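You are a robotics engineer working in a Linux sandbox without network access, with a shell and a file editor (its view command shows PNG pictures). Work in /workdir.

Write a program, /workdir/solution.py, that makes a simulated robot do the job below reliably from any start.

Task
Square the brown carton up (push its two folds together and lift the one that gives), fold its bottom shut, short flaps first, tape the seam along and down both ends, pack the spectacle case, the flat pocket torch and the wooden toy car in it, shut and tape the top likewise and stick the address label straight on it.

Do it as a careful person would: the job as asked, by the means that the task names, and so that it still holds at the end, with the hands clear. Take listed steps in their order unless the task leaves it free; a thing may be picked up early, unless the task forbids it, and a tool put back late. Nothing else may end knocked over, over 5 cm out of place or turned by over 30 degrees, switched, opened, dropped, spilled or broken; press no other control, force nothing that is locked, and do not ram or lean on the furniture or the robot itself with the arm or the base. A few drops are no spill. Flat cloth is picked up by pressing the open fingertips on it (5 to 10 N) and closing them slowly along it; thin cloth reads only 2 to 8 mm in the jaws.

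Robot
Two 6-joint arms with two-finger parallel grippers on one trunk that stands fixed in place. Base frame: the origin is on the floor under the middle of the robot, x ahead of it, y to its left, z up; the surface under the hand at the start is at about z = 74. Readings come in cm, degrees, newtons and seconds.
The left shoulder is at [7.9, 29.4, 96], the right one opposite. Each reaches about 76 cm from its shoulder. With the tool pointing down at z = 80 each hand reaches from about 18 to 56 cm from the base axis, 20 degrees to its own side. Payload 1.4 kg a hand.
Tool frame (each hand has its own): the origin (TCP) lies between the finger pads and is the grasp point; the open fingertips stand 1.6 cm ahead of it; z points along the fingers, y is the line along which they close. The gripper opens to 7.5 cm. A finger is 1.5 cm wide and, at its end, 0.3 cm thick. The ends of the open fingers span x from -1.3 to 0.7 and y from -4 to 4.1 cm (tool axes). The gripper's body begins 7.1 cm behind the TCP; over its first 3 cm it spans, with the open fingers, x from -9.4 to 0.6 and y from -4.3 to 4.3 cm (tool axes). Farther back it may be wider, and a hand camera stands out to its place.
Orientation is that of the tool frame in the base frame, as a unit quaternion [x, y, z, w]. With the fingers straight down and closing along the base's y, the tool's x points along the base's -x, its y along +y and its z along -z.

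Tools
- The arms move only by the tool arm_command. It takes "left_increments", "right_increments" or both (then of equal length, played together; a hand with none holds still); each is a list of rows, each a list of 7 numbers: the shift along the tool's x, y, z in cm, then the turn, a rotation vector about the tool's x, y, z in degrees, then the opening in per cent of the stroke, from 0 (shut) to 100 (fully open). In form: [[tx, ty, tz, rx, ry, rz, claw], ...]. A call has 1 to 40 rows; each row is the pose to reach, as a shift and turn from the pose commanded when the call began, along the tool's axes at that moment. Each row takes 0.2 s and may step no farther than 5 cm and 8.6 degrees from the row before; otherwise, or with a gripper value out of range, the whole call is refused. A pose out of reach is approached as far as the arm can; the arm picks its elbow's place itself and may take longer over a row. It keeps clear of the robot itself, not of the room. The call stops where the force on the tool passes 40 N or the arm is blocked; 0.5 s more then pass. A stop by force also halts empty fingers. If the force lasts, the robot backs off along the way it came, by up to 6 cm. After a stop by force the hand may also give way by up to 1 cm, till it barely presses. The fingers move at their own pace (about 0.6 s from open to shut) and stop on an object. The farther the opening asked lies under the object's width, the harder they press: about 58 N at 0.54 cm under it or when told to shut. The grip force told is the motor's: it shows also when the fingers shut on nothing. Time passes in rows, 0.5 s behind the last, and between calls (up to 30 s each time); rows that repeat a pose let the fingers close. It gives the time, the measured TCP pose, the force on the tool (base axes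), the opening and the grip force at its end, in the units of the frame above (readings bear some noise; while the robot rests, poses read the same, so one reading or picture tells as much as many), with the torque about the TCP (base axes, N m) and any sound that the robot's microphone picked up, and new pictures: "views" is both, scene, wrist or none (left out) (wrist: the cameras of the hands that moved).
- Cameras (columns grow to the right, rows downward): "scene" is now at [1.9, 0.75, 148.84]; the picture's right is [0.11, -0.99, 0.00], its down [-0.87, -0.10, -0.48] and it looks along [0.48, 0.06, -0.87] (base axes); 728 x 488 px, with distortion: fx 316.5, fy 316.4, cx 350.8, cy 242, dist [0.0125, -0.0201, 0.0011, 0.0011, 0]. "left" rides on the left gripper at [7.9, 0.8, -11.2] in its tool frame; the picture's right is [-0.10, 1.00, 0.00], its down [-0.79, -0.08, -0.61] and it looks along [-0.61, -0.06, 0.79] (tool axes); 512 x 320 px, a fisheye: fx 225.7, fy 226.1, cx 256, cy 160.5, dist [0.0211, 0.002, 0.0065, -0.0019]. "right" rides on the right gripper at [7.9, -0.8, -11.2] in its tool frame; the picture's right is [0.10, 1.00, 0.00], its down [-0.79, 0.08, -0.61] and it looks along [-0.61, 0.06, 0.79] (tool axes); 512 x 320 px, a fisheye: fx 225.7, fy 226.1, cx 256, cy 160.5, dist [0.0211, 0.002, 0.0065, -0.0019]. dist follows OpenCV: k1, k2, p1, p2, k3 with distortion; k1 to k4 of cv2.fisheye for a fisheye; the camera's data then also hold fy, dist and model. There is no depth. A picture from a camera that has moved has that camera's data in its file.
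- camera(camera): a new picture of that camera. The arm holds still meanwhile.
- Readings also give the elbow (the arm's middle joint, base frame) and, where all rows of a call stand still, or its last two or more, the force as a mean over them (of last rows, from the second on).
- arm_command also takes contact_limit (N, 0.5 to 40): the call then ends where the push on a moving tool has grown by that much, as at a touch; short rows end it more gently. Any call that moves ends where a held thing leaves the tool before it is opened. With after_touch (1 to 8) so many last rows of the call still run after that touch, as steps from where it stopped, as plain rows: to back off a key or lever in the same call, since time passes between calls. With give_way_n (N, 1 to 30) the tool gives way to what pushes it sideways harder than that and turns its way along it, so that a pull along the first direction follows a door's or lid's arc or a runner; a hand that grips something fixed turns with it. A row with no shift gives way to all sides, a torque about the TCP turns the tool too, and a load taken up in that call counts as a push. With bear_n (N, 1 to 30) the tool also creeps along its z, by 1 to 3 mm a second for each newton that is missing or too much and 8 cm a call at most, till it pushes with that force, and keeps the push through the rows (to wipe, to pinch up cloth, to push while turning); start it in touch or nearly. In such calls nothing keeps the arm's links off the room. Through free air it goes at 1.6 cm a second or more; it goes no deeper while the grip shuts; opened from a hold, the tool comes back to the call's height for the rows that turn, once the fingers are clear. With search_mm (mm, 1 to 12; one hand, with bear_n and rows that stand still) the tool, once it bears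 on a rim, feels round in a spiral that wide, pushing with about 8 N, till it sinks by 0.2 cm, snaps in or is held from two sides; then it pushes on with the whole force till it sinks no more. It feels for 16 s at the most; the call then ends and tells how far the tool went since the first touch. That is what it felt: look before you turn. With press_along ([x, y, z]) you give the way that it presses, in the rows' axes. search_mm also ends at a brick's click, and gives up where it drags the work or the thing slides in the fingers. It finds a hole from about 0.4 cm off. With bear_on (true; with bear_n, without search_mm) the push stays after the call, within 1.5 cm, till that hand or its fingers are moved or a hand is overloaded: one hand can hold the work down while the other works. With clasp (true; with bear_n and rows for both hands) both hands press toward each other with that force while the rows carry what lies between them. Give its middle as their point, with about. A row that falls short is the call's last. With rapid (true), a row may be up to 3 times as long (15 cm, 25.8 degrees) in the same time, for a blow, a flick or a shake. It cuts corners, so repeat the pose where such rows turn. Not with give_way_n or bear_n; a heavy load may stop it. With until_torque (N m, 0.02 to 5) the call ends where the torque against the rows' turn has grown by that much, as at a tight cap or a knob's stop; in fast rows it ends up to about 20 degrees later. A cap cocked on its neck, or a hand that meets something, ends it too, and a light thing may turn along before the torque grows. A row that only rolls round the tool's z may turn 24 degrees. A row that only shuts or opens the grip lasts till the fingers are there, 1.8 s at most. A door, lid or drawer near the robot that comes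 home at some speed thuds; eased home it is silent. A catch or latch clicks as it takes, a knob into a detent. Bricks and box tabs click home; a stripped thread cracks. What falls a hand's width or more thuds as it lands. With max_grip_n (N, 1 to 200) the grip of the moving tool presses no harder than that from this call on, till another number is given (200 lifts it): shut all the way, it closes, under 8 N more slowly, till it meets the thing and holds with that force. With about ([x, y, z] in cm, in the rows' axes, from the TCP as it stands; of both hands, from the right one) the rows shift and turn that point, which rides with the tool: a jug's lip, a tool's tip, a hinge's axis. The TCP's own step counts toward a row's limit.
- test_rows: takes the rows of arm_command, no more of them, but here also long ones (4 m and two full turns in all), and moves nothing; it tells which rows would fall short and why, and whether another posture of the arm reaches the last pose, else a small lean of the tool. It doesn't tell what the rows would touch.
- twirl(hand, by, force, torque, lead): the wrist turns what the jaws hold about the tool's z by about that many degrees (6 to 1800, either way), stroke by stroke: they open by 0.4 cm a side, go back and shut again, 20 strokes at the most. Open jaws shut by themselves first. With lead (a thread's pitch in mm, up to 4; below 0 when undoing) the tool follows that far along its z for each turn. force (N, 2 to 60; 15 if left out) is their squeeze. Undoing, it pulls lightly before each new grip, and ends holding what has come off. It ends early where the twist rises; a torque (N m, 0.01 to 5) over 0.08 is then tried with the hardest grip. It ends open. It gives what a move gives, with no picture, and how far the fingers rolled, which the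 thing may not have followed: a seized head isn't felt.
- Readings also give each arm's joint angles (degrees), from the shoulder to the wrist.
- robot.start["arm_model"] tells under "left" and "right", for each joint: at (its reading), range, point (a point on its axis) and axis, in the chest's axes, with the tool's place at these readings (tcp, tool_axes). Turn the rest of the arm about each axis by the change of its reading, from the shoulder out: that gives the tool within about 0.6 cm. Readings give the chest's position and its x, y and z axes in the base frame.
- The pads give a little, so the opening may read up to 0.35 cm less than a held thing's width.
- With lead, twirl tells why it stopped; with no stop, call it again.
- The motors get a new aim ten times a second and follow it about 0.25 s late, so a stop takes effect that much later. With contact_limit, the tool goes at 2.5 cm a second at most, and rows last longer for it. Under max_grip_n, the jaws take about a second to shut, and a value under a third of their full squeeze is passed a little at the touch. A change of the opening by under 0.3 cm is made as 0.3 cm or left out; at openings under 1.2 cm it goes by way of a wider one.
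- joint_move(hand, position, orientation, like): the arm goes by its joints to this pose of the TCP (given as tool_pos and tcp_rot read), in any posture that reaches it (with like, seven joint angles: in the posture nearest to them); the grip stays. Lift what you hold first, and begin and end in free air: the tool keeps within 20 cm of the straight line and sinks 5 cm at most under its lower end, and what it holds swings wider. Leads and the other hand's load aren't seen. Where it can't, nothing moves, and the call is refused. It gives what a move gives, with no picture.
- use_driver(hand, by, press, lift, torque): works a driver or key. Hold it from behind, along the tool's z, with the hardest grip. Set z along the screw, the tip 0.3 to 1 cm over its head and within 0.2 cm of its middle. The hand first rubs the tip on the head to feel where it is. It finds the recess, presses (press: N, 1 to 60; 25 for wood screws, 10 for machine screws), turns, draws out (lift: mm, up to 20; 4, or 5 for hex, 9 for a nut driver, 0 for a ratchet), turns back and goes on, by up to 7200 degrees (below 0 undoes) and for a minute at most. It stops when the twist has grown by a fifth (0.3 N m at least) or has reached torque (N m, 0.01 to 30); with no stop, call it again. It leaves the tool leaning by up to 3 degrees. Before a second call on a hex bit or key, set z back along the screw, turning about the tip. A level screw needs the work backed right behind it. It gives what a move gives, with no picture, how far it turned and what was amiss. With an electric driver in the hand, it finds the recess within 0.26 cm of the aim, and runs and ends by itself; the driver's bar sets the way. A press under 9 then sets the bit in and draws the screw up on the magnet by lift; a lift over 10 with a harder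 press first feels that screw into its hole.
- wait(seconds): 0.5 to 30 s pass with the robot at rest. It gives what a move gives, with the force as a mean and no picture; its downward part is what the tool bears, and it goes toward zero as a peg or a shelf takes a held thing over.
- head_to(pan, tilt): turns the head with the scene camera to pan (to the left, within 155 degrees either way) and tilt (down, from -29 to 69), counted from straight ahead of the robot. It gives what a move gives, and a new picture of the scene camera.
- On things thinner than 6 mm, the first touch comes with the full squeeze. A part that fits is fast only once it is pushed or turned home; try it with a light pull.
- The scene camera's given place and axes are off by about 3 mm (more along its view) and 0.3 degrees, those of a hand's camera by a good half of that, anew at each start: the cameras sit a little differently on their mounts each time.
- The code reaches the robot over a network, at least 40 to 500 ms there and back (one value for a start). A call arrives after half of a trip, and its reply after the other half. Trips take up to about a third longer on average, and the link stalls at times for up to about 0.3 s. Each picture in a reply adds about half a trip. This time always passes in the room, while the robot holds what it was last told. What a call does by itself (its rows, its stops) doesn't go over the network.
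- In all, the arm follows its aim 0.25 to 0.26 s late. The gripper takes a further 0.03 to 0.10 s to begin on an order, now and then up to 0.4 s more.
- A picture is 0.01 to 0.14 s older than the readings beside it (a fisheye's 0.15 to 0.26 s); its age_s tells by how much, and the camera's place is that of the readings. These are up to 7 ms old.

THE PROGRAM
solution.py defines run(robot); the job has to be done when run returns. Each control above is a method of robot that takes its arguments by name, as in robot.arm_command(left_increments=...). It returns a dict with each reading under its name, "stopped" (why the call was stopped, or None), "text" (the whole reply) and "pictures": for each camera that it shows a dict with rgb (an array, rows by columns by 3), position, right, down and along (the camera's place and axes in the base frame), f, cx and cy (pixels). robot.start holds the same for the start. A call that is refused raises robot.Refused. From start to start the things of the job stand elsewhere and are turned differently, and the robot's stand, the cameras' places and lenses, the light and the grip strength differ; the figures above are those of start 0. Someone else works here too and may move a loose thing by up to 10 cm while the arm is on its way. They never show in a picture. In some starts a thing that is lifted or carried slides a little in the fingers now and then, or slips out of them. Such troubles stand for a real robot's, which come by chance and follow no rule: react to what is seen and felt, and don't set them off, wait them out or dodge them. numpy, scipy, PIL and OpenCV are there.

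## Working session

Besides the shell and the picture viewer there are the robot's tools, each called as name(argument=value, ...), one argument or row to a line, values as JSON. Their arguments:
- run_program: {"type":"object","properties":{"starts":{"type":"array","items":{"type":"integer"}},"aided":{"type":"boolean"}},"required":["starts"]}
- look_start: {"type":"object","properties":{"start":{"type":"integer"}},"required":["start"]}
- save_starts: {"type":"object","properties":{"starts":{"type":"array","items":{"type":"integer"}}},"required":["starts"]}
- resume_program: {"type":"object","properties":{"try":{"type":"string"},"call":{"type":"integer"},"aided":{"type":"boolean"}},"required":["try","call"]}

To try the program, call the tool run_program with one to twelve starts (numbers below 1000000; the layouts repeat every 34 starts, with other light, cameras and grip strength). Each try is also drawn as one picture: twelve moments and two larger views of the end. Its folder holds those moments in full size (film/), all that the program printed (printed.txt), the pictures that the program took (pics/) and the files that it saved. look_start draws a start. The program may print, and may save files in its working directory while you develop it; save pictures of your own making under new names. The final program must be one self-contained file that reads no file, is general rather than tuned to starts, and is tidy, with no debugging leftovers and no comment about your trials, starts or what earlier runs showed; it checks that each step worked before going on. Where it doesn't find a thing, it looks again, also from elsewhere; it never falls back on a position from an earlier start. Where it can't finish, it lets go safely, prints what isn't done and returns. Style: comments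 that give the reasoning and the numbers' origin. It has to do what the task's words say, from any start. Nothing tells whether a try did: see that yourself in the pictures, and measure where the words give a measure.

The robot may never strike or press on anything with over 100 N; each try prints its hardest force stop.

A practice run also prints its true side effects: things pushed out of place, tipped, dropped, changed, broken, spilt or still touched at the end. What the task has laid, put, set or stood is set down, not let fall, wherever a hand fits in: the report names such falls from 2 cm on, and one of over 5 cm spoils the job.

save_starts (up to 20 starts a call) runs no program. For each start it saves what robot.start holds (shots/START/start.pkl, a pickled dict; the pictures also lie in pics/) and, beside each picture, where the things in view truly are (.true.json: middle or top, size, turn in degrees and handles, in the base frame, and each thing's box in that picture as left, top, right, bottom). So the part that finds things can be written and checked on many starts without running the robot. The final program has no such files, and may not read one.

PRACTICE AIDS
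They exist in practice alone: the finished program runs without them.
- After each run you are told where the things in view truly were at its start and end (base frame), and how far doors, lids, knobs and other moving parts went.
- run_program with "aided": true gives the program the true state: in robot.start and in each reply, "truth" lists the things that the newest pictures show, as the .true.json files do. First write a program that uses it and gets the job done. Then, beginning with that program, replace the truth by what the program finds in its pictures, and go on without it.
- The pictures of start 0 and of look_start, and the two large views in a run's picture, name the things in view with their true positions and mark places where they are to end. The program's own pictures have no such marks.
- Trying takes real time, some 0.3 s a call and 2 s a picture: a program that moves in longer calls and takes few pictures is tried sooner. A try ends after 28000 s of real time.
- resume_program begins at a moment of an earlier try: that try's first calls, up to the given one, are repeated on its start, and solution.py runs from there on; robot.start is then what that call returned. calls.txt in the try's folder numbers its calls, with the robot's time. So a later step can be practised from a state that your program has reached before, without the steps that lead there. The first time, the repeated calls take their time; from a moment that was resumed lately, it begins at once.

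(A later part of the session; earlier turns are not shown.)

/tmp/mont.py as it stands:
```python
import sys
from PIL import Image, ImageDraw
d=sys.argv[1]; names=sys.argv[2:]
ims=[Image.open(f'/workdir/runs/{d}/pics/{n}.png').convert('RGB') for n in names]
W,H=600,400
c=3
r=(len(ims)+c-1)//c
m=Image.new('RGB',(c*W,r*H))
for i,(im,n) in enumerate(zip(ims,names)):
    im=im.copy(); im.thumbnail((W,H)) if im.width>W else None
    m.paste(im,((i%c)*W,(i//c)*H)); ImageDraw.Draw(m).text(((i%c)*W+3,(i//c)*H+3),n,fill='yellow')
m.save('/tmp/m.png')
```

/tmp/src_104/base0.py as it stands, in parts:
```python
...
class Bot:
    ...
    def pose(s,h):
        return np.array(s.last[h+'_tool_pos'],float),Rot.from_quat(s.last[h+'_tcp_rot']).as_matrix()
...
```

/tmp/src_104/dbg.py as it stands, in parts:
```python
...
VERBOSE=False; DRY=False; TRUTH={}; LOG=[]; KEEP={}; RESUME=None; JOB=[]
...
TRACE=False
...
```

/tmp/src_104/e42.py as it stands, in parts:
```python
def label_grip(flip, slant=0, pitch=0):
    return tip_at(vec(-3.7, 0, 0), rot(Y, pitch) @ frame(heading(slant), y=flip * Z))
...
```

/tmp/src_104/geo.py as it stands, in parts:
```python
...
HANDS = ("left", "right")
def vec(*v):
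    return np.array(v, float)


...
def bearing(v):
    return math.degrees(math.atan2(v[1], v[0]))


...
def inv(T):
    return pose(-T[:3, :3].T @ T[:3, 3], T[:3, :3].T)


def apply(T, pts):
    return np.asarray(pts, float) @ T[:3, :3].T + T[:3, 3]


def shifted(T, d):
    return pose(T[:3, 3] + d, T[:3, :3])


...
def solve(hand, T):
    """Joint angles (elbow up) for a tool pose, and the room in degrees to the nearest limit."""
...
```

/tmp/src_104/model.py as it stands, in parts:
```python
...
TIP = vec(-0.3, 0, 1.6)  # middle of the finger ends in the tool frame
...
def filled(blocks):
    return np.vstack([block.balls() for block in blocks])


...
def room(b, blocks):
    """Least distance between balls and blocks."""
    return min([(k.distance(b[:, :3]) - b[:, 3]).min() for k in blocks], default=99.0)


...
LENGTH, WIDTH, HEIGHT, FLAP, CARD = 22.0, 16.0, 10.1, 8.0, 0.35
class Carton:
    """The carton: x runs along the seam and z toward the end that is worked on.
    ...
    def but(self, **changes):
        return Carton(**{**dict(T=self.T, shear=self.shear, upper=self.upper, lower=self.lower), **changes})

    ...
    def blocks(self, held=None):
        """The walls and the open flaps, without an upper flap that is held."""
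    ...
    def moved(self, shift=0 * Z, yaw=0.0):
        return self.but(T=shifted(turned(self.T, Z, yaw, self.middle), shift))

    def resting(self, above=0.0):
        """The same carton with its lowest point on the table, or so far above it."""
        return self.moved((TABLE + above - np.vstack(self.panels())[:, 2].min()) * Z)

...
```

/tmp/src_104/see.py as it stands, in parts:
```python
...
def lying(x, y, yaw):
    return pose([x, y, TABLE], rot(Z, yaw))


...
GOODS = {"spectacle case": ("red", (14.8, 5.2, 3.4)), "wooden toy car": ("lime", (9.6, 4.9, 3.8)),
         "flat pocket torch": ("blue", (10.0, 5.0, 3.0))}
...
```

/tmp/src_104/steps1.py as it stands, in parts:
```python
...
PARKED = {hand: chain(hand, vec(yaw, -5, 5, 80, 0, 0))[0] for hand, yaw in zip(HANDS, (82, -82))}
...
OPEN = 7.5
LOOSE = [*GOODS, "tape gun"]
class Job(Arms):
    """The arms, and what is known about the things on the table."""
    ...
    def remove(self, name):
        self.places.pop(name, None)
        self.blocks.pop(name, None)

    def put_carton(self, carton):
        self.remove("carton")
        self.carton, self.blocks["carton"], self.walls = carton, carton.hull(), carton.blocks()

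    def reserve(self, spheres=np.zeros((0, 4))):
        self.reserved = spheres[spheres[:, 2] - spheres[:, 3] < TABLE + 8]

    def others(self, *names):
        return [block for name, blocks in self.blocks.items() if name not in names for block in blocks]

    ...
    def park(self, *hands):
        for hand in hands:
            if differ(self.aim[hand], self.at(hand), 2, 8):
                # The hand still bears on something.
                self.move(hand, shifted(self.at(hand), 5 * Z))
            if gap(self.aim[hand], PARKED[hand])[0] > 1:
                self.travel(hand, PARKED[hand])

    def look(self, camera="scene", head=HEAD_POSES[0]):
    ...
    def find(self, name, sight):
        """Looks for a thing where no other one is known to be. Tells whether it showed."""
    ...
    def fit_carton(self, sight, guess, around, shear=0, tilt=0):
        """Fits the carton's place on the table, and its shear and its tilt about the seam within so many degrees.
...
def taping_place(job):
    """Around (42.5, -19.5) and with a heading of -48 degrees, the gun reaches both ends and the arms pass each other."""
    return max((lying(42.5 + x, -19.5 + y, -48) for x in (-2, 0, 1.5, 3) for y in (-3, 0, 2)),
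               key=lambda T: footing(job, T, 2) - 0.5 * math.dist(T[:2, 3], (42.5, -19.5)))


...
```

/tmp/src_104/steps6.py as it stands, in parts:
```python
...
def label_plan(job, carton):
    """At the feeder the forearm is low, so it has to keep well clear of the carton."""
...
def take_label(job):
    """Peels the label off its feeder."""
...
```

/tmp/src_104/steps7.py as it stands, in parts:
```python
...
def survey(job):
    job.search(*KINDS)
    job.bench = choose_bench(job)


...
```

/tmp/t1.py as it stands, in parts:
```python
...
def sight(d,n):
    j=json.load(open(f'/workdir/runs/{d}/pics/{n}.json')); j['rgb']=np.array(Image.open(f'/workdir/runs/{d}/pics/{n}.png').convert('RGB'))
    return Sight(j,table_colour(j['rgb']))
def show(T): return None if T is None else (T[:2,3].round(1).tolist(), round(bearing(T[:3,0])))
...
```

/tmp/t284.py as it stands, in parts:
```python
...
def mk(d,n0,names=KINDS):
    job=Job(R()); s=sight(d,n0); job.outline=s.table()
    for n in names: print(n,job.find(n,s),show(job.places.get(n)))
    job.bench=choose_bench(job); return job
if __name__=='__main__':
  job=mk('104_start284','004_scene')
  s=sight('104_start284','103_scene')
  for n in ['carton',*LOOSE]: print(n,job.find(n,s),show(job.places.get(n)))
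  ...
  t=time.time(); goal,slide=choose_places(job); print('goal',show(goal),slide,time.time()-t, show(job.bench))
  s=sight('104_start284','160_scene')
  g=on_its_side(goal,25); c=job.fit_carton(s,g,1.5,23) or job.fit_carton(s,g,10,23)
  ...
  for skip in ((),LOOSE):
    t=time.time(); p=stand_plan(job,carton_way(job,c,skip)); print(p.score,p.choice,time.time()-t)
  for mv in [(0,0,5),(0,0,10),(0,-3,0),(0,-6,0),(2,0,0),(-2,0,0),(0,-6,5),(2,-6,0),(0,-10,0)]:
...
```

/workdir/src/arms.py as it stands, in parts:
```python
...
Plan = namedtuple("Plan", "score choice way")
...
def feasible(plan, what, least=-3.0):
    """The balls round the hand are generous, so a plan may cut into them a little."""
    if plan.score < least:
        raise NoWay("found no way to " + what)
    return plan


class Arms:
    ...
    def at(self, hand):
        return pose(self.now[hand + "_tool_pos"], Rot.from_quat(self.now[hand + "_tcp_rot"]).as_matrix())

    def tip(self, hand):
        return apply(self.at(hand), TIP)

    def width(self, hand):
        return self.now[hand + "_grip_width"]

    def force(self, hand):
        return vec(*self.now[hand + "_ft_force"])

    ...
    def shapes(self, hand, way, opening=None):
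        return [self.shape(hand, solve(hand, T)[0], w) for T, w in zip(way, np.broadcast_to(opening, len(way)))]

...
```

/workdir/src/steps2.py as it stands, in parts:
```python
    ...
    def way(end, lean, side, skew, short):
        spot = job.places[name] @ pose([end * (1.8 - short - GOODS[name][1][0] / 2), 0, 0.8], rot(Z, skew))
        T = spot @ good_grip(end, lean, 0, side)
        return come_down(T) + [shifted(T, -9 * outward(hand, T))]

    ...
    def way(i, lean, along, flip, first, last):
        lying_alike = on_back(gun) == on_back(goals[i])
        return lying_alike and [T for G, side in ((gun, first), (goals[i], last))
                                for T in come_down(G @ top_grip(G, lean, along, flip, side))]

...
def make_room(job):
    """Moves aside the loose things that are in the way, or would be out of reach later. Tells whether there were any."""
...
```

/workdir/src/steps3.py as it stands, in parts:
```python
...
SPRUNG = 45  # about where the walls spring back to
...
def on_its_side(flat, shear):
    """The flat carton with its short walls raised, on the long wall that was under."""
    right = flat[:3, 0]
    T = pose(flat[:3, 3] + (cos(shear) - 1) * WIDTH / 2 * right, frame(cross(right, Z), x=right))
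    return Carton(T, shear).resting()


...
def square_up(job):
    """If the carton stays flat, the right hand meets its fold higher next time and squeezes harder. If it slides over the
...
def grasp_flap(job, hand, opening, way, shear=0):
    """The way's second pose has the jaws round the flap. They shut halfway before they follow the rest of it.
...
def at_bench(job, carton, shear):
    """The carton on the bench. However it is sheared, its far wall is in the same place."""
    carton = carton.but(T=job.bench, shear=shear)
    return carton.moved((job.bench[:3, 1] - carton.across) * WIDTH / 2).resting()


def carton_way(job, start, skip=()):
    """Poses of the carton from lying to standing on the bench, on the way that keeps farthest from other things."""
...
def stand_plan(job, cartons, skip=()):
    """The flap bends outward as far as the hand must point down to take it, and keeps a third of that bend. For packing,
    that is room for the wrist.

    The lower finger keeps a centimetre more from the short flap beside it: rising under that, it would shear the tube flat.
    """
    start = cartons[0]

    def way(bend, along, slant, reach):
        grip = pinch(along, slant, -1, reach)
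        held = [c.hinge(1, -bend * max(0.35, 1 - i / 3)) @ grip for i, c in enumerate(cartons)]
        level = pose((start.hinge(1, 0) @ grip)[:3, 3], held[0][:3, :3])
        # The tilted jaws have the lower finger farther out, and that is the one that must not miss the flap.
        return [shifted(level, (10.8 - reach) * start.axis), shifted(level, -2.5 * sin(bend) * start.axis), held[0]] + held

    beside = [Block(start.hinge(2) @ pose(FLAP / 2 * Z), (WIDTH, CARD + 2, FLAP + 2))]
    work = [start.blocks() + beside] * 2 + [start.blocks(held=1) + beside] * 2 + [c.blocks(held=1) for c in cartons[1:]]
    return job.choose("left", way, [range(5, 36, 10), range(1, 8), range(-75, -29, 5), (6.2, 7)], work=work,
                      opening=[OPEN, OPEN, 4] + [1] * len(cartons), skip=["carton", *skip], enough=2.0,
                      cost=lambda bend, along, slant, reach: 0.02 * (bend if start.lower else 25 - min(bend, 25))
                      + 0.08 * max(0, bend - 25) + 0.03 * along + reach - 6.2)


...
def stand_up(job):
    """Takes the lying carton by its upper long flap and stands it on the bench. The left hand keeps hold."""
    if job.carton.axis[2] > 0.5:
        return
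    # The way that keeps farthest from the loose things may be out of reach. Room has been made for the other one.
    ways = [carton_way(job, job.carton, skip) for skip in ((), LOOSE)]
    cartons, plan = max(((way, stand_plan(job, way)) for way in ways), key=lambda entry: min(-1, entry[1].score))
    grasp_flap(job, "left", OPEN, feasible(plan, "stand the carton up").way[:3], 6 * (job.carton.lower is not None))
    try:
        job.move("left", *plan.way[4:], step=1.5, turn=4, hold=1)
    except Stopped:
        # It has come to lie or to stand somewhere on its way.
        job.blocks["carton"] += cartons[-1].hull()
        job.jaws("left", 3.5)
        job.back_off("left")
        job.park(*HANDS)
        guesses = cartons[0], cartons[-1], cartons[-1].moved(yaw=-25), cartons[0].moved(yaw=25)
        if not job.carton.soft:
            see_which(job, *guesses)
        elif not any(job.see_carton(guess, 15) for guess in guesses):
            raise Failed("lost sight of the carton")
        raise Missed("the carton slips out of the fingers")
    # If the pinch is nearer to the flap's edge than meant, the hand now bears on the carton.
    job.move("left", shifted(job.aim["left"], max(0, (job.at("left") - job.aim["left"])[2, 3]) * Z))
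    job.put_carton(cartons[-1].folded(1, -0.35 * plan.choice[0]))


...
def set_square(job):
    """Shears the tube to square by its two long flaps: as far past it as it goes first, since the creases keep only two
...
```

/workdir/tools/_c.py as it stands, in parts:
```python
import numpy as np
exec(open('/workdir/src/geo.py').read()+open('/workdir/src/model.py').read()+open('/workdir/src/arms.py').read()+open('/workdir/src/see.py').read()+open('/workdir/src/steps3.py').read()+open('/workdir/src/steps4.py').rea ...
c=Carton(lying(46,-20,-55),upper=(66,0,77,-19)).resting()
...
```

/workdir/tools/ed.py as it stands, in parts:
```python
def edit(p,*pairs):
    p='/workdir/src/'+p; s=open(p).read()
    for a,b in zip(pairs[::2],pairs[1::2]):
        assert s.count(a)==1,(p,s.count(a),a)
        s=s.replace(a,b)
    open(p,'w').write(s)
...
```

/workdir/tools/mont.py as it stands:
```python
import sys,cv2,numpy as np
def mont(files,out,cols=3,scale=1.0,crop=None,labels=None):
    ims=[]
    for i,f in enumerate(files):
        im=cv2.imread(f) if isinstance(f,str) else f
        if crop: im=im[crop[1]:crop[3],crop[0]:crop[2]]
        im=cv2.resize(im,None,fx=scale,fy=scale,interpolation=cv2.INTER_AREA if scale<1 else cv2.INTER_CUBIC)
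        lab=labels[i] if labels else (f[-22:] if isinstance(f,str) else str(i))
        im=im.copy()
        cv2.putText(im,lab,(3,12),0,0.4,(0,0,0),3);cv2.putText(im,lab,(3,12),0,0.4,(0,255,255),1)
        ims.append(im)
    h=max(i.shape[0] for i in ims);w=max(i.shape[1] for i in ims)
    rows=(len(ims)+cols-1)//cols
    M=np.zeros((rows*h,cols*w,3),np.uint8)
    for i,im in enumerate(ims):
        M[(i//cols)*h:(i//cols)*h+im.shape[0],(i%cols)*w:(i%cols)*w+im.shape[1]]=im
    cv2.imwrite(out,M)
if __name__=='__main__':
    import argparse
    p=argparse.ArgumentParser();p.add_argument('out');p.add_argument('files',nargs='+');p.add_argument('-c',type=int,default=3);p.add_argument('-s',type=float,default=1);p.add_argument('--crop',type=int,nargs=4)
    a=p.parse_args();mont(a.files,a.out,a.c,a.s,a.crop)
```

```bash
cd /workdir && cat > /tmp/t284b.py <<'E'
exec(open('/tmp/t284.py').read().split("if __name__=='__main__':\n  job")[0])
import inspect
job=mk('104_start284','004_scene')
s=sight('104_start284','103_scene')
for n in ['carton',*LOOSE]: job.find(n,s)
for h in HANDS: job.aim[h]=PARKED[h]; job.at=lambda h:PARKED[h]
goal=lying(38,-8,-116)
s=sight('104_start284','160_scene')
c=job.fit_carton(s,on_its_side(goal,25),1.5,23); job.put_carton(c)
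p=stand_plan(job,carton_way(job,on_its_side(goal,SPRUNG))); print('planned',p.score,p.choice)
p=stand_plan(job,carton_way(job,c)); print('seen',p.score,[round(solve('left',T)[1]) for T in p.way])
for mv in [(0,0,-3),(0,0,-6),(0,0,-10),(2,0,-5),(1,-4,-8),(0,0,-15)]:
    c2=c.moved(vec(mv[0],mv[1],0),mv[2]); p=stand_plan(job,carton_way(job,c2)); print(mv,round(p.score,1),p.choice,round(room(filled(c2.blocks()),job.others('carton')),1))
src=inspect.getsource(stand_plan)
for a in ['range(5, 46, 10), range(1, 8), range(-75, -29, 5), (6.2, 7)','range(5, 36, 10), range(1, 8), range(-90, -29, 5), (6.2, 7)','range(5, 36, 10), range(1, 10), range(-75, -29, 5), (6.2, 7)','range(5, 56, 10), range(1, 10), range(-90, -29, 5), (6.2, 7)']:
    g=dict(vars(solution)); exec(src.replace('range(5, 36, 10), range(1, 8), range(-75, -29, 5), (6.2, 7)',a),g)
    p=g['stand_plan'](job,carton_way(job,c)); print(a,round(p.score,1),p.choice,[round(solve('left',T)[1]) for T in p.way])
E
./py /tmp/t284b.py 2>&1 | grep -v "^  plan" | tail -13; grep -n "def strictly" -A5 src/arms.py
cat > src/e59.py <<'E'
def main(job):
    global TRACE, VERBOSE; TRACE=1; KEEP['plans']=1
    survey(job); job.remove('carton')
    job.put_carton(Carton(lying(42.5,-23,-48)@pose(HEIGHT/2*Z),lower=None,upper=None).resting()) if False else None
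    job.put_carton(at_bench(job,Carton(job.bench),90).but(lower=None,upper=None).resting())
    globals()['slide_to']=lambda *a:None; globals()['labelling_place']=lambda j:None
    for n in GOODS: print(n,job.places[n][:2,3])
    _c=job.call
    def call(name,**k):
        r=_c(name,**k)
        if name=='arm_command':
            L=job.places['label']; print('  ',len(LOG)-1,'tip',(inv(L)@np.append(job.tip('left'),1))[:3].round(2),'aim',(inv(L)@np.append(apply(job.aim['left'],TIP),1))[:3].round(2),'F',(L[:3,:3].T@job.force('left')).round(1),'w %.2f'%job.width('left'),r['stopped'])
            if abs((inv(L)@np.append(job.tip('left'),1))[0]+5)<5: _c('camera',camera='left')
        return r
    job.call=call
    try: take_label(job)
    except Failed as e: print('FAILED',e)
    job.look()
E
./build e59
```

```text
label True ([61.3, 6.2], 14)
planned -2.888079489083249 (35, 7, -75, 7)
seen -3.5990819460346053 [10, 14, 14, 14, 30, 41, 57, 60, 57, 46, 44, 47]
(0, 0, -3) -2.0 (25, 7, -70, 6.2) 1.4
(0, 0, -6) -1.3 (25, 7, -65, 6.2) 1.0
(0, 0, -10) -0.4 (25, 7, -60, 6.2) 0.3
(2, 0, -5) -0.1 (25, 7, -55, 6.2) -0.5
(1, -4, -8) -0.2 (25, 7, -55, 6.2) -0.4
(0, 0, -15) 0.1 (15, 3, -65, 6.2) 1.2
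range(5, 46, 10), range(1, 8), range(-75, -29, 5), (6.2, 7) -3.6 (35, 7, -75, 6.2) [10, 14, 14, 14, 30, 41, 57, 60, 57, 46, 44, 47]
range(5, 36, 10), range(1, 8), range(-90, -29, 5), (6.2, 7) -3.1 (25, 7, -80, 6.2) [8, 8, 8, 8, 26, 39, 53, 57, 57, 56, 53, 56]
range(5, 36, 10), range(1, 10), range(-75, -29, 5), (6.2, 7) -2.7 (35, 8, -75, 7) [11, 13, 13, 13, 28, 39, 55, 59, 58, 48, 46, 50]
range(5, 56, 10), range(1, 10), range(-90, -29, 5), (6.2, 7) -2.7 (35, 8, -75, 7) [11, 13, 13, 13, 28, 39, 55, 59, 58, 48, 46, 50]
61:def strictly(free):
62-    """A lack of room counts fourfold where the robot itself would stop short."""
63-    return min(free, 4 * free)
64-
65-
66-def feasible(plan, what, least=-3.0):
```

run_program(
  starts=[286],
)

```text
start 286: the program ran to its end; ended at 21 s after 8 calls; force stops 0; side effects: none; picture: runs/105_start286/film.png
truly, at the start (base frame, cm): brown carton middle [50.5, -13.2, 74.2], turned -97.0 degrees; spectacle case middle [51.3, 35.7, 75.7], turned 123.0 degrees; brown carton inside top [46.1, -12.7, 82.3], turned -97.0 degrees; flat pocket torch middle [54.3, 10.9, 75.5], turned 149.0 degrees; wooden toy car middle [41.7, 20.2, 75.9], turned -150.0 degrees; address label middle [67.0, 25.5, 81.5], turned -74.0 degrees; brown carton left bottom flap middle [42.2, -9.2, 74.8], turned to 0.0 degrees (shut 90.0, open 0.0); brown carton front bottom flap middle [41.5, -12.1, 74.2], turned to 0.0 degrees (shut 90.0, open 0.0); brown carton back bottom flap middle [39.6, -28.0, 75.1], turned to 0.0 degrees (shut 90.0, open 0.0); brown carton left wall middle [50.9, -10.2, 74.8], turned to 2.0 degrees (shut 90.0, open 0.0); brown carton right bottom flap middle [39.6, -31.0, 74.5], turned to -0.0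 degrees (shut 90.0, open 0.0); brown carton back wall middle [48.6, -29.1, 75.1], turned to 178.0 degrees (shut 90.0, open 0.0); brown carton left top flap middle [59.6, -11.3, 74.8], turned to 0.0 degrees (shut 90.0, open 0.0); brown carton front top flap middle [59.6, -14.3, 74.2], turned to 0.0 degrees (shut 90.0, open 0.0)
truly, at the end (base frame, cm): brown carton middle [50.5, -13.2, 74.2], turned -97.0 degrees; spectacle case middle [51.3, 35.7, 75.7], turned 123.0 degrees; brown carton inside top [46.1, -12.7, 82.3], turned -97.0 degrees; flat pocket torch middle [54.3, 10.9, 75.5], turned 149.0 degrees; wooden toy car middle [41.7, 20.2, 75.9], turned -150.0 degrees; address label middle [67.0, 25.5, 81.5], turned -74.0 degrees; label feeder middle [69.5, 26.2, 77.7], turned -74.0 degrees; brown carton left wall middle [50.9, -10.2, 74.8], turned to 2.0 degrees (shut 90.0, open 0.0); brown carton left top flap middle [59.6, -11.3, 74.8], turned to 0.0 degrees (shut 90.0, open 0.0); brown carton left bottom flap middle [42.2, -9.2, 74.8], turned to 0.0 degrees (shut 90.0, open 0.0); brown carton front bottom flap middle [41.5, -12.1, 74.2], turned to 0.0 degrees (shut 90.0, open 0.0)
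truly, parts that move: brown carton left bottom flap turns from 90 (shut) to 0 (open) degrees: 0 at the start, 0 to 0 on the way, 0 at the end; brown carton front bottom flap turns from 90 (shut) to 0 (open) degrees: 0 at the start, 0 to 0 on the way, 0 at the end; brown carton back bottom flap turns from 90 (shut) to 0 (open) degrees: 0 at the start, 0 to 0 on the way, 0 at the end; brown carton left wall turns from 90 (shut) to 0 (open) degrees: 2 at the start, 2 to 2 on the way, 2 at the end; brown carton right bottom flap turns from 90 (shut) to 0 (open) degrees: -0 at the start, -0 to -0 on the way, -0 at the end; brown carton back wall turns from 90 (shut) to 0 (open) degrees: 178 at the start, 178 to 178 on the way, 178 at the end; brown carton left top flap turns from 90 (shut) to 0 (open) degrees: 0 at the start, 0 to 0 on the way, 0 at the end; brown carton front top flap turns from 90 (shut) to 0 (open) degrees: 0 at the start, 0 to 0 on the way, 0 at the end
```

```bash
cd /workdir; cut -c1-200 runs/105_start286/printed.txt | tail -20; grep -n "^class Carton" -A32 src/model.py
```

```text
== survey #4 t10 cpu1
spectacle case [51.9 36.1]
wooden toy car [42.  20.4]
flat pocket torch [54.5 11.1]
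  plan 1.1 reach the label (1, 0, 30, 20) l flat pocket torch@0=2.7
   6 tip [-8.5 -0.1 -0.2] aim [-47.8  43.7  20.9] F [-1.6  1.4  1.2] w 7.50 None
FAILED AttributeError("Can't get local object 'main.<locals>.call'") ['take_label:3336', 'travel:681', 'snapshot:3511']
                                                                                                                                                                                                        
91:class Carton:
92-    """The carton: x runs along the seam and z toward the end that is worked on.
93-
94-    Its sides are counted round z from +x on, so that 0 and 2 are the short ones. The flaps' angles
95-    are 0 when open and 90 when shut; None stands for an end that is taped or of no interest.
96-    """
97-
98-    def __init__(self, T, shear=90, upper=(0, 0, 0, 0), lower=(0, 0, 0, 0)):
99-        self.T, self.shear, self.upper, self.lower = T, shear, upper, lower
100-        self.middle, self.seam, self.axis = T[:3, 3], T[:3, 0], T[:3, 2]
101-        self.across = rot(self.axis, shear) @ self.seam
102-        # It shears easily till a short flap has been down between the walls.
103-        self.soft = upper is not None and lower is not None and upper[0] < 48
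104-
105-    def but(self, **changes):
106-        return Carton(**{**dict(T=self.T, shear=self.shear, upper=self.upper, lower=self.lower), **changes})
107-
108-    def side(self, k):
109-        """Middle of a wall's inner face, the way along it, the way out of it, and its length."""
110-        sign = 1 if k < 2 else -1
111-        if k % 2:
112-            p, along, length = self.across * WIDTH / 2, -self.seam, LENGTH
113-        else:
114-            p, along, length = self.seam * LENGTH / 2, self.across, WIDTH
115-        return self.middle + sign * p, sign * along, sign * cross(along, self.axis), length
116-
117-    def flap(self, k, angle, end=1):
118-        """Middle of a flap's crease, the way from there to its edge, and the way out of its outer face."""
119-        p, _, out, _ = self.side(k)
120-        up = end * self.axis
121-        crease = p + up * (HEIGHT / 2 - (0 if k % 2 else 0.4))
122-        return crease, up * cos(angle) - out * sin(angle), out * cos(angle) + up * sin(angle)
123-
```

```bash
cd /workdir && ./build e40 > /dev/null; cat > /tmp/t286.py <<'E'
exec(open('/tmp/t284.py').read().split("if __name__=='__main__':\n  job")[0])
job=mk('104_start286','004_scene')
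for n in [*GOODS,'carton']: job.remove(n)
for h in HANDS: job.aim[h]=PARKED[h]; job.at=lambda h:PARKED[h]
s=sight('104_start286','891_scene'); job.find('label',s); print(show(job.places['label']))
g=Carton(taping_place(job),upper=None,lower=None).resting()
c=job.fit_carton(s,g,10); job.put_carton(c); print(c.middle,bearing(c.seam))
p=label_plan(job,c); print(p.score,p.choice)
s=sight('104_start286','913_scene'); print(job.find('label',s),show(job.places['label']))
E
./py /tmp/t286.py 2>&1 | tail -5
python3 - <<'E'
exec(open('/workdir/tools/ed.py').read())
edit('steps3.py','''    grasp_flap(job, "left", OPEN, feasible(plan, "stand the carton up").way[:3], 6 * (job.carton.lower is not None))
''','''    # On a crowded table the hand may have to brush a flap, which gives.
    grasp_flap(job, "left", OPEN, feasible(plan, "stand the carton up", -7).way[:3], 6 * (job.carton.lower is not None))
''')
E
grep -n "def make_room" -A28 src/steps2.py
```

```text
label True ([67.5, 25.7], 16)
([67.5, 25.7], 16)
[ 44.7 -19.5  79.4] -45.3003119783328
1.7 (1, 0, 10, 20)
True ([68.8, 28.3], -22)
433:def make_room(job):
434-    """Moves aside the loose things that are in the way, or would be out of reach later. Tells whether there were any."""
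435-    names = [name for name in LOOSE if name in job.places
436-             and (out_of_the_way(job, name, job.places[name]) < 0 or name in GOODS and cut_off(job, name))]
437-    for name in sorted(names, key=lambda n: -job.places[n][1, 3]):
438-        if name in GOODS:
439-            move_aside(job, name)
440-        else:
441-            ready_gun(job)
442-    return bool(names)
443-
444-
445-def return_gun(job):
446-    """Lays the gun back where it was, or as near to that as the hand reaches."""
447-    home, middle = job.gun_home, apply(job.gun_home, GUN_MIDDLE)
448-    nearer = -outward("right", pose(middle))
449-    for tries, leeway in enumerate((2, 3.2, 3.6, 4.2)):
450-        job.search("tape gun")
451-        if not differ(job.places["tape gun"] @ pose(GUN_MIDDLE), home @ pose(GUN_MIDDLE), leeway, 5.5 * leeway):
452-            return
453-        if tries < 3:
454-            retrieve_gun(job)
455-            move_gun(job, "tape gun", [shifted(turned(home, Z, turn, middle), by * nearer)
456-                                       for by in (0, 1.2, 2.4) for turn in (0, -8, -16)])
457-    raise Failed("the tape gun is not back in its place")
```

```bash
cd /workdir && cat > src/e59.py <<'E'
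def main(job):
    global TRACE, VERBOSE; TRACE=1; KEEP['plans']=1
    survey(job)
    if job.places['label'][1,3]<15:
        try:
            square_up(job); job.park('right'); stand_up(job); set_square(job)
        except Failed as e: print('FAILED',e)
        return
    L=job.places['label']; T=L@label_grip(1,0,10)
    job.reserve(np.vstack(job.shapes('left',[shifted(T,-d*L[:3,0]) for d in (0,4,8)],OPEN)))
    make_room(job); job.reserve()
    globals()['slide_to']=lambda *a:None; globals()['labelling_place']=lambda j:None
    def lp(job,carton):
        label=job.places['label']; T=label@label_grip(1,0,10)
        return Plan(1.0,[shifted(T, -4 * label[:3, 0]), shifted(T, 0.6 * Z), shifted(T, 7 * Z + label[:3, 0])],(1,0,10,20)) if Plan._fields[1]=='way' else Plan(1.0,(1,0,10,20),[shifted(T, -4 * label[:3, 0]), shifted(T, 0.6 * Z), shifted(T, 7 * Z + label[:3, 0])])
    globals()['label_plan']=lp
    _c=Job.call
    def call(job,name,**k):
        r=_c(job,name,**k)
        if name=='arm_command':
            L=job.places['label']; print('  ',len(LOG)-1,'tip',(inv(L)@np.append(job.tip('left'),1))[:3].round(2),'F',(L[:3,:3].T@job.force('left')).round(1),'w %.2f'%job.width('left'),'z',(L[:3,:3].T@job.at('left')[:3,2]).round(2),r['stopped'])
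            if abs((inv(L)@np.append(job.tip('left'),1))[0]+5)<5 and len(LOG)%2: _c(job,'camera',camera='left')
        return r
    Job.call=call
    try: take_label(job)
    except Failed as e: print('FAILED',e)
    job.look(); _c(job,'camera',camera='left')
E
./build e59
```

```text
(no output)
```

run_program(
  starts=[286,284],
)

```text
start 286: the program ran to its end; ended at 71 s after 60 calls; force stops 1, the hardest at 40 N; side effects: lost label is still touched; picture: runs/106_start286/film.png
truly, at the start (base frame, cm): brown carton middle [50.5, -13.2, 74.2], turned -97.0 degrees; spectacle case middle [51.3, 35.7, 75.7], turned 123.0 degrees; brown carton inside top [46.1, -12.7, 82.3], turned -97.0 degrees; flat pocket torch middle [54.3, 10.9, 75.5], turned 149.0 degrees; wooden toy car middle [41.7, 20.2, 75.9], turned -150.0 degrees; address label middle [67.0, 25.5, 81.5], turned -74.0 degrees; brown carton left bottom flap middle [42.2, -9.2, 74.8], turned to 0.0 degrees (shut 90.0, open 0.0); brown carton front bottom flap middle [41.5, -12.1, 74.2], turned to 0.0 degrees (shut 90.0, open 0.0); brown carton back bottom flap middle [39.6, -28.0, 75.1], turned to 0.0 degrees (shut 90.0, open 0.0); brown carton left wall middle [50.9, -10.2, 74.8], turned to 2.0 degrees (shut 90.0, open 0.0); brown carton right bottom flap middle [39.6, -31.0, 74.5], turned to -0.0 degrees (shut 90.0, open 0.0); brown carton back wall middle [48.6, -29.1, 75.1], turned to 178.0 degrees (shut 90.0, open 0.0); brown carton left top flap middle [59.6, -11.3, 74.8], turned to 0.0 degrees (shut 90.0, open 0.0); brown carton front top flap middle [59.6, -14.3, 74.2], turned to 0.0 degrees (shut 90.0, open 0.0)
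truly, at the end (base frame, cm): spectacle case middle [51.3, 35.7, 75.7], turned 123.0 degrees; flat pocket torch middle [52.2, 5.4, 75.5], turned -174.0 degrees; address label middle [67.9, 26.1, 83.7], turned -70.0 degrees; label feeder middle [70.0, 26.3, 77.7], turned -78.0 degrees; brown carton left top flap middle [59.6, -11.3, 74.8], turned to 0.0 degrees (shut 90.0, open 0.0); brown carton left wall middle [50.9, -10.2, 74.8], turned to 2.0 degrees (shut 90.0, open 0.0); brown carton front top flap middle [59.6, -14.3, 74.2], turned to 0.0 degrees (shut 90.0, open 0.0)
truly, parts that move: brown carton left bottom flap turns from 90 (shut) to 0 (open) degrees: 0 at the start, 0 to 0 on the way, 0 at the end; brown carton front bottom flap turns from 90 (shut) to 0 (open) degrees: 0 at the start, 0 to 0 on the way, 0 at the end; brown carton back bottom flap turns from 90 (shut) to 0 (open) degrees: 0 at the start, 0 to 0 on the way, 0 at the end; brown carton left wall turns from 90 (shut) to 0 (open) degrees: 2 at the start, 2 to 2 on the way, 2 at the end; brown carton right bottom flap turns from 90 (shut) to 0 (open) degrees: -0 at the start, -0 to -0 on the way, -0 at the end; brown carton back wall turns from 90 (shut) to 0 (open) degrees: 178 at the start, 178 to 178 on the way, 178 at the end; brown carton left top flap turns from 90 (shut) to 0 (open) degrees: 0 at the start, 0 to 0 on the way, 0 at the end; brown carton front top flap turns from 90 (shut) to 0 (open) degrees: 0 at the start, 0 to 0 on the way, 0 at the end

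start 284: the program ran to its end; ended at 353 s after 185 calls; force stops 0; side effects: none; picture: runs/106_start284/film.png
truly, at the start (base frame, cm): brown carton middle [34.3, -13.2, 74.2], turned -73.0 degrees; spectacle case middle [32.4, 22.1, 75.7], turned 146.0 degrees; brown carton inside top [30.0, -14.4, 82.3], turned -73.0 degrees; flat pocket torch middle [46.6, 5.8, 75.5], turned 14.0 degrees; wooden toy car middle [46.5, 17.5, 75.9], turned 98.0 degrees; address label middle [61.7, 6.5, 81.5], turned -76.0 degrees; brown carton left wall middle [33.4, -10.3, 74.8], turned to 2.0 degrees (shut 90.0, open 0.0); brown carton back wall middle [38.9, -28.5, 75.1], turned to 178.0 degrees (shut 90.0, open 0.0); brown carton front top flap middle [43.1, -10.5, 74.2], turned to 0.0 degrees (shut 90.0, open 0.0); brown carton left top flap middle [41.8, -7.8, 74.8], turned to 0.0 degrees (shut 90.0, open 0.0); brown carton front bottom flap middle [25.6, -15.8, 74.2], turned to 0.0 degrees (shut 90.0, open 0.0); brown carton left bottom flap middle [25.1, -12.8, 74.8], turned to 0.0 degrees (shut 90.0, open 0.0); brown carton back top flap middle [47.6, -25.8, 75.1], turned to 0.0 degrees (shut 90.0, open 0.0); brown carton back bottom flap middle [30.1, -31.1, 75.1], turned to 0.0 degrees (shut 90.0, open 0.0); carton leaflet middle [63.9, -29.6, 87.3], turned -89.0 degrees; label feeder middle [64.2, 7.1, 77.7], turned -76.0 degrees
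truly, at the end (base frame, cm): brown carton middle [31.3, -30.6, 87.1], turned -64.0 degrees; spectacle case middle [32.4, 22.1, 75.7], turned 146.0 degrees; brown carton inside top [38.7, -27.1, 91.6], turned -64.0 degrees; flat pocket torch middle [54.5, 26.4, 75.5], turned 63.0 degrees; wooden toy car middle [42.6, 27.1, 75.9], turned 93.0 degrees; address label middle [61.7, 6.5, 81.5], turned -76.0 degrees; brown carton front bottom flap middle [31.4, -30.6, 96.3], turned to 1.5 degrees (shut 90.0, open 0.0); brown carton right bottom flap middle [43.7, -37.5, 95.9], turned to -0.0 degrees (shut 90.0, open 0.0); brown carton back bottom flap middle [46.7, -24.1, 96.3], turned to -4.1 degrees (shut 90.0, open 0.0); brown carton right wall middle [43.7, -37.5, 87.1], turned to 87.1 degrees (shut 90.0, open 0.0); brown carton left bottom flap middle [34.0, -17.3, 95.9], turned to -1.4 degrees (shut 90.0, open 0.0); brown carton back wall middle [46.4, -24.3, 87.1], turned to 92.9 degrees (shut 90.0, open 0.0); brown carton left wall middle [34.0, -17.4, 87.1], turned to 87.1 degrees (shut 90.0, open 0.0); brown carton front top flap middle [31.4, -30.6, 78.0], turned to 1.3 degrees (shut 90.0, open 0.0); brown carton right top flap middle [43.7, -37.5, 78.4], turned to -0.0 degrees (shut 90.0, open 0.0); brown carton back top flap middle [46.5, -24.2, 78.0], turned to -0.8 degrees (shut 90.0, open 0.0)
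truly, parts that move: brown carton left wall turns from 90 (shut) to 0 (open) degrees: 2 at the start, 2 to 131.2 on the way, 87.1 at the end; brown carton back wall turns from 90 (shut) to 0 (open) degrees: 178 at the start, 48.8 to 178 on the way, 92.9 at the end; brown carton front top flap turns from 90 (shut) to 0 (open) degrees: 0 at the start, 0 to 1.9 on the way, 1.3 at the end; brown carton left top flap turns from 90 (shut) to 0 (open) degrees: 0 at the start, -0.8 to 5.7 on the way, -0.7 at the end; brown carton front bottom flap turns from 90 (shut) to 0 (open) degrees: 0 at the start, -1.5 to 4.2 on the way, 1.5 at the end; brown carton left bottom flap turns from 90 (shut) to 0 (open) degrees: 0 at the start, -5.8 to 0 on the way, -1.4 at the end; brown carton back top flap turns from 90 (shut) to 0 (open) degrees: 0 at the start, -1.7 to 0.3 on the way, -0.8 at the end; brown carton back bottom flap turns from 90 (shut) to 0 (open) degrees: 0 at the start, -20.1 to 1.3 on the way, -4.1 at the end
```

```bash
cd /workdir; cut -c1-170 runs/106_start286/printed.txt | tail -34; grep -v "^  *$" runs/106_start284/printed.txt | cut -c1-150 | tail -12; ls runs/106_start286/pics | grep png | tr '\n' ' '; python3 /tmp/mont.py 106_start286 $(ls runs/106_start286/pics | grep left.png | sed 's/.png//' | tail -9 | tr '\n' ' ')
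```

```text
== survey #4 t10 cpu1
  plan 1.8 move the flat pocket torch () left [52.  6.]
== moved flat pocket torch #23 t39 cpu2
  plan 1.0 reach the label (1, 0, 10, 20) -
   25 tip [-8.3  0.1 -0.2] F [-0.9  0.1  2.3] w 7.46 z [ 1.   0.  -0.2] None
   27 tip [-8.3 -0.1  0.1] F [ 0.6 -0.9 -0.7] w 7.46 z [ 1.   0.  -0.2] None
   28 tip [-4.3 -0.   1. ] F [-1.2  0.4  1.2] w 7.46 z [ 1.   0.  -0.2] None
   30 tip [-4. -0.  1.] F [-1.1  0.9  1.5] w 7.46 z [ 1.   0.  -0.2] None
   32 tip [-3.7  0.   0.9] F [-1.7 -0.1  1.5] w 7.46 z [ 1.   0.  -0.2] None
   34 tip [-3.5 -0.   0.8] F [-1.4  0.4  2.8] w 7.46 z [ 1.   0.  -0.2] None
   36 tip [-3.1 -0.1  0.9] F [ 0.7 -0.1 -0.4] w 7.46 z [ 1.   0.  -0.2] None
   38 tip [-2.9 -0.1  0.9] F [-1.1  0.9  0.7] w 7.46 z [ 1.   0.  -0.2] None
   40 tip [-2.5 -0.1  0.8] F [-1.4  0.4  1.5] w 7.46 z [ 1.   0.  -0.2] None
   42 tip [-2.2 -0.1  0.9] F [-1.3  1.1  1. ] w 7.46 z [ 1.   0.  -0.2] None
   44 tip [-1.9 -0.   0.9] F [-0.6  0.2  2.5] w 7.46 z [ 1.   0.  -0.2] None
   46 tip [-1.6  0.   0.8] F [-1.9  0.4  1.4] w 7.46 z [ 1.   0.  -0.2] None
   48 tip [-1.2 -0.   0.8] F [-1.2  1.3  1.4] w 7.46 z [ 1.   0.  -0.2] None
   50 tip [-0.9 -0.1  0.9] F [-5.5  1.9  3. ] w 7.45 z [ 1.   0.  -0.2] None
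   52 tip [-0.8 -0.1  0.9] F [-11.7   1.5   3.7] w 7.44 z [ 1.   0.  -0.2] None
   feeder 1.2 True
   54 tip [-2.9 -0.2  0.4] F [ 1.1 -0.5 -0.4] w 7.46 z [ 1.  -0.  -0.2] None
   56 tip [-3.2  0.1  0.1] F [-1.3  1.4  1.4] w 0.00 z [ 1.   0.  -0.2] stopped in row 2 (left hand): the force on the tool passed its limit at 40 N (the readings are fro
#57 t67 l [63.  24.8 81.9] e [-0.2  0.1 -0.6] 1 F [-2.  1.  1.] w 0.0 stopped in row 2 (left hand): the force on the tool passed its limit at 40 N (the readings stopped i
FAILED a move was stopped in row 2 (left hand): the force on the tool passed its limit at 40 N (the readings are from after the stop); the commanded pose is now the measu
                                                                                                                                                                          
#115 t216 l [28.   4.7 76.1] e [ 0.  -0.   0.6] 0 F [1. 1. 3.] w 0.0  left hand out of reach, approached as far as the arm can: row 1 (row 1: the arm 
#115 t216 r [ 41.5 -38.1  75.1] e [-0.   0.1  0.5] 0 F [-1. -0.  5.] w 0.0  left hand out of reach, approached as far as the arm can: row 1 (row 1: th
#116 t216 l [28.   4.7 76.1] e [0.  0.  0.3] 0 F [1. 2. 3.] w 0.0  left hand out of reach, approached as far as the arm can: row 1 (row 1: the arm wou
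#118 t218 l [27.9  4.7 76.1] e [-0.   0.   0.5] 0 F [-2.  3.  6.] w 0.0  left hand out of reach, approached as far as the arm can: row 1 (row 1: the a
#119 t219 l [27.9  4.6 76.1] e [ 0.  -0.   0.3] 0 F [-2.  2.  6.] w 0.0  left hand out of reach, approached as far as the arm can: row 1 (row 1: the a
#151 t272 l [45.4  9.5 77. ] e [-0.7  0.2  1.4] 2 F [-0.  1.  1.] w 0.0 stopped in row 4 (right hand): the force on the tool changed by as much as was
#151 t272 r [ 33.4 -17.3  91.6] e [1.  1.6 2.1] 7 F [ 0. -4. 11.] w 0.0 stopped in row 4 (right hand): the force on the tool changed by as much as was
== square_up #154 t274 cpu39
  plan -4.2 stand the carton up (25, 7, -75, 6.2) l work12/ball23@1=-2.7
== stand_up #166 t306 cpu42
  plan 1.0 take a long flap (6, 30, 1) r q3=79@0=1.7
== set_square #184 t348 cpu44
000_left.png 000_right.png 000_scene.png 004_scene.png 005_scene.png 008_left.png 017_scene.png 027_scene.png 028_scene.png 029_scene.png 032_scene.png 035_left.png 037_left.png 039_left.png 042_left.png 044_left.png 046_left.png 048_left.png 051_left.png 053_left.png 055_left.png 057_left.png 059_left.png 062_left.png 064_left.png 066_left.png 067_scene.png 068_left.png 069_scene.png 
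```

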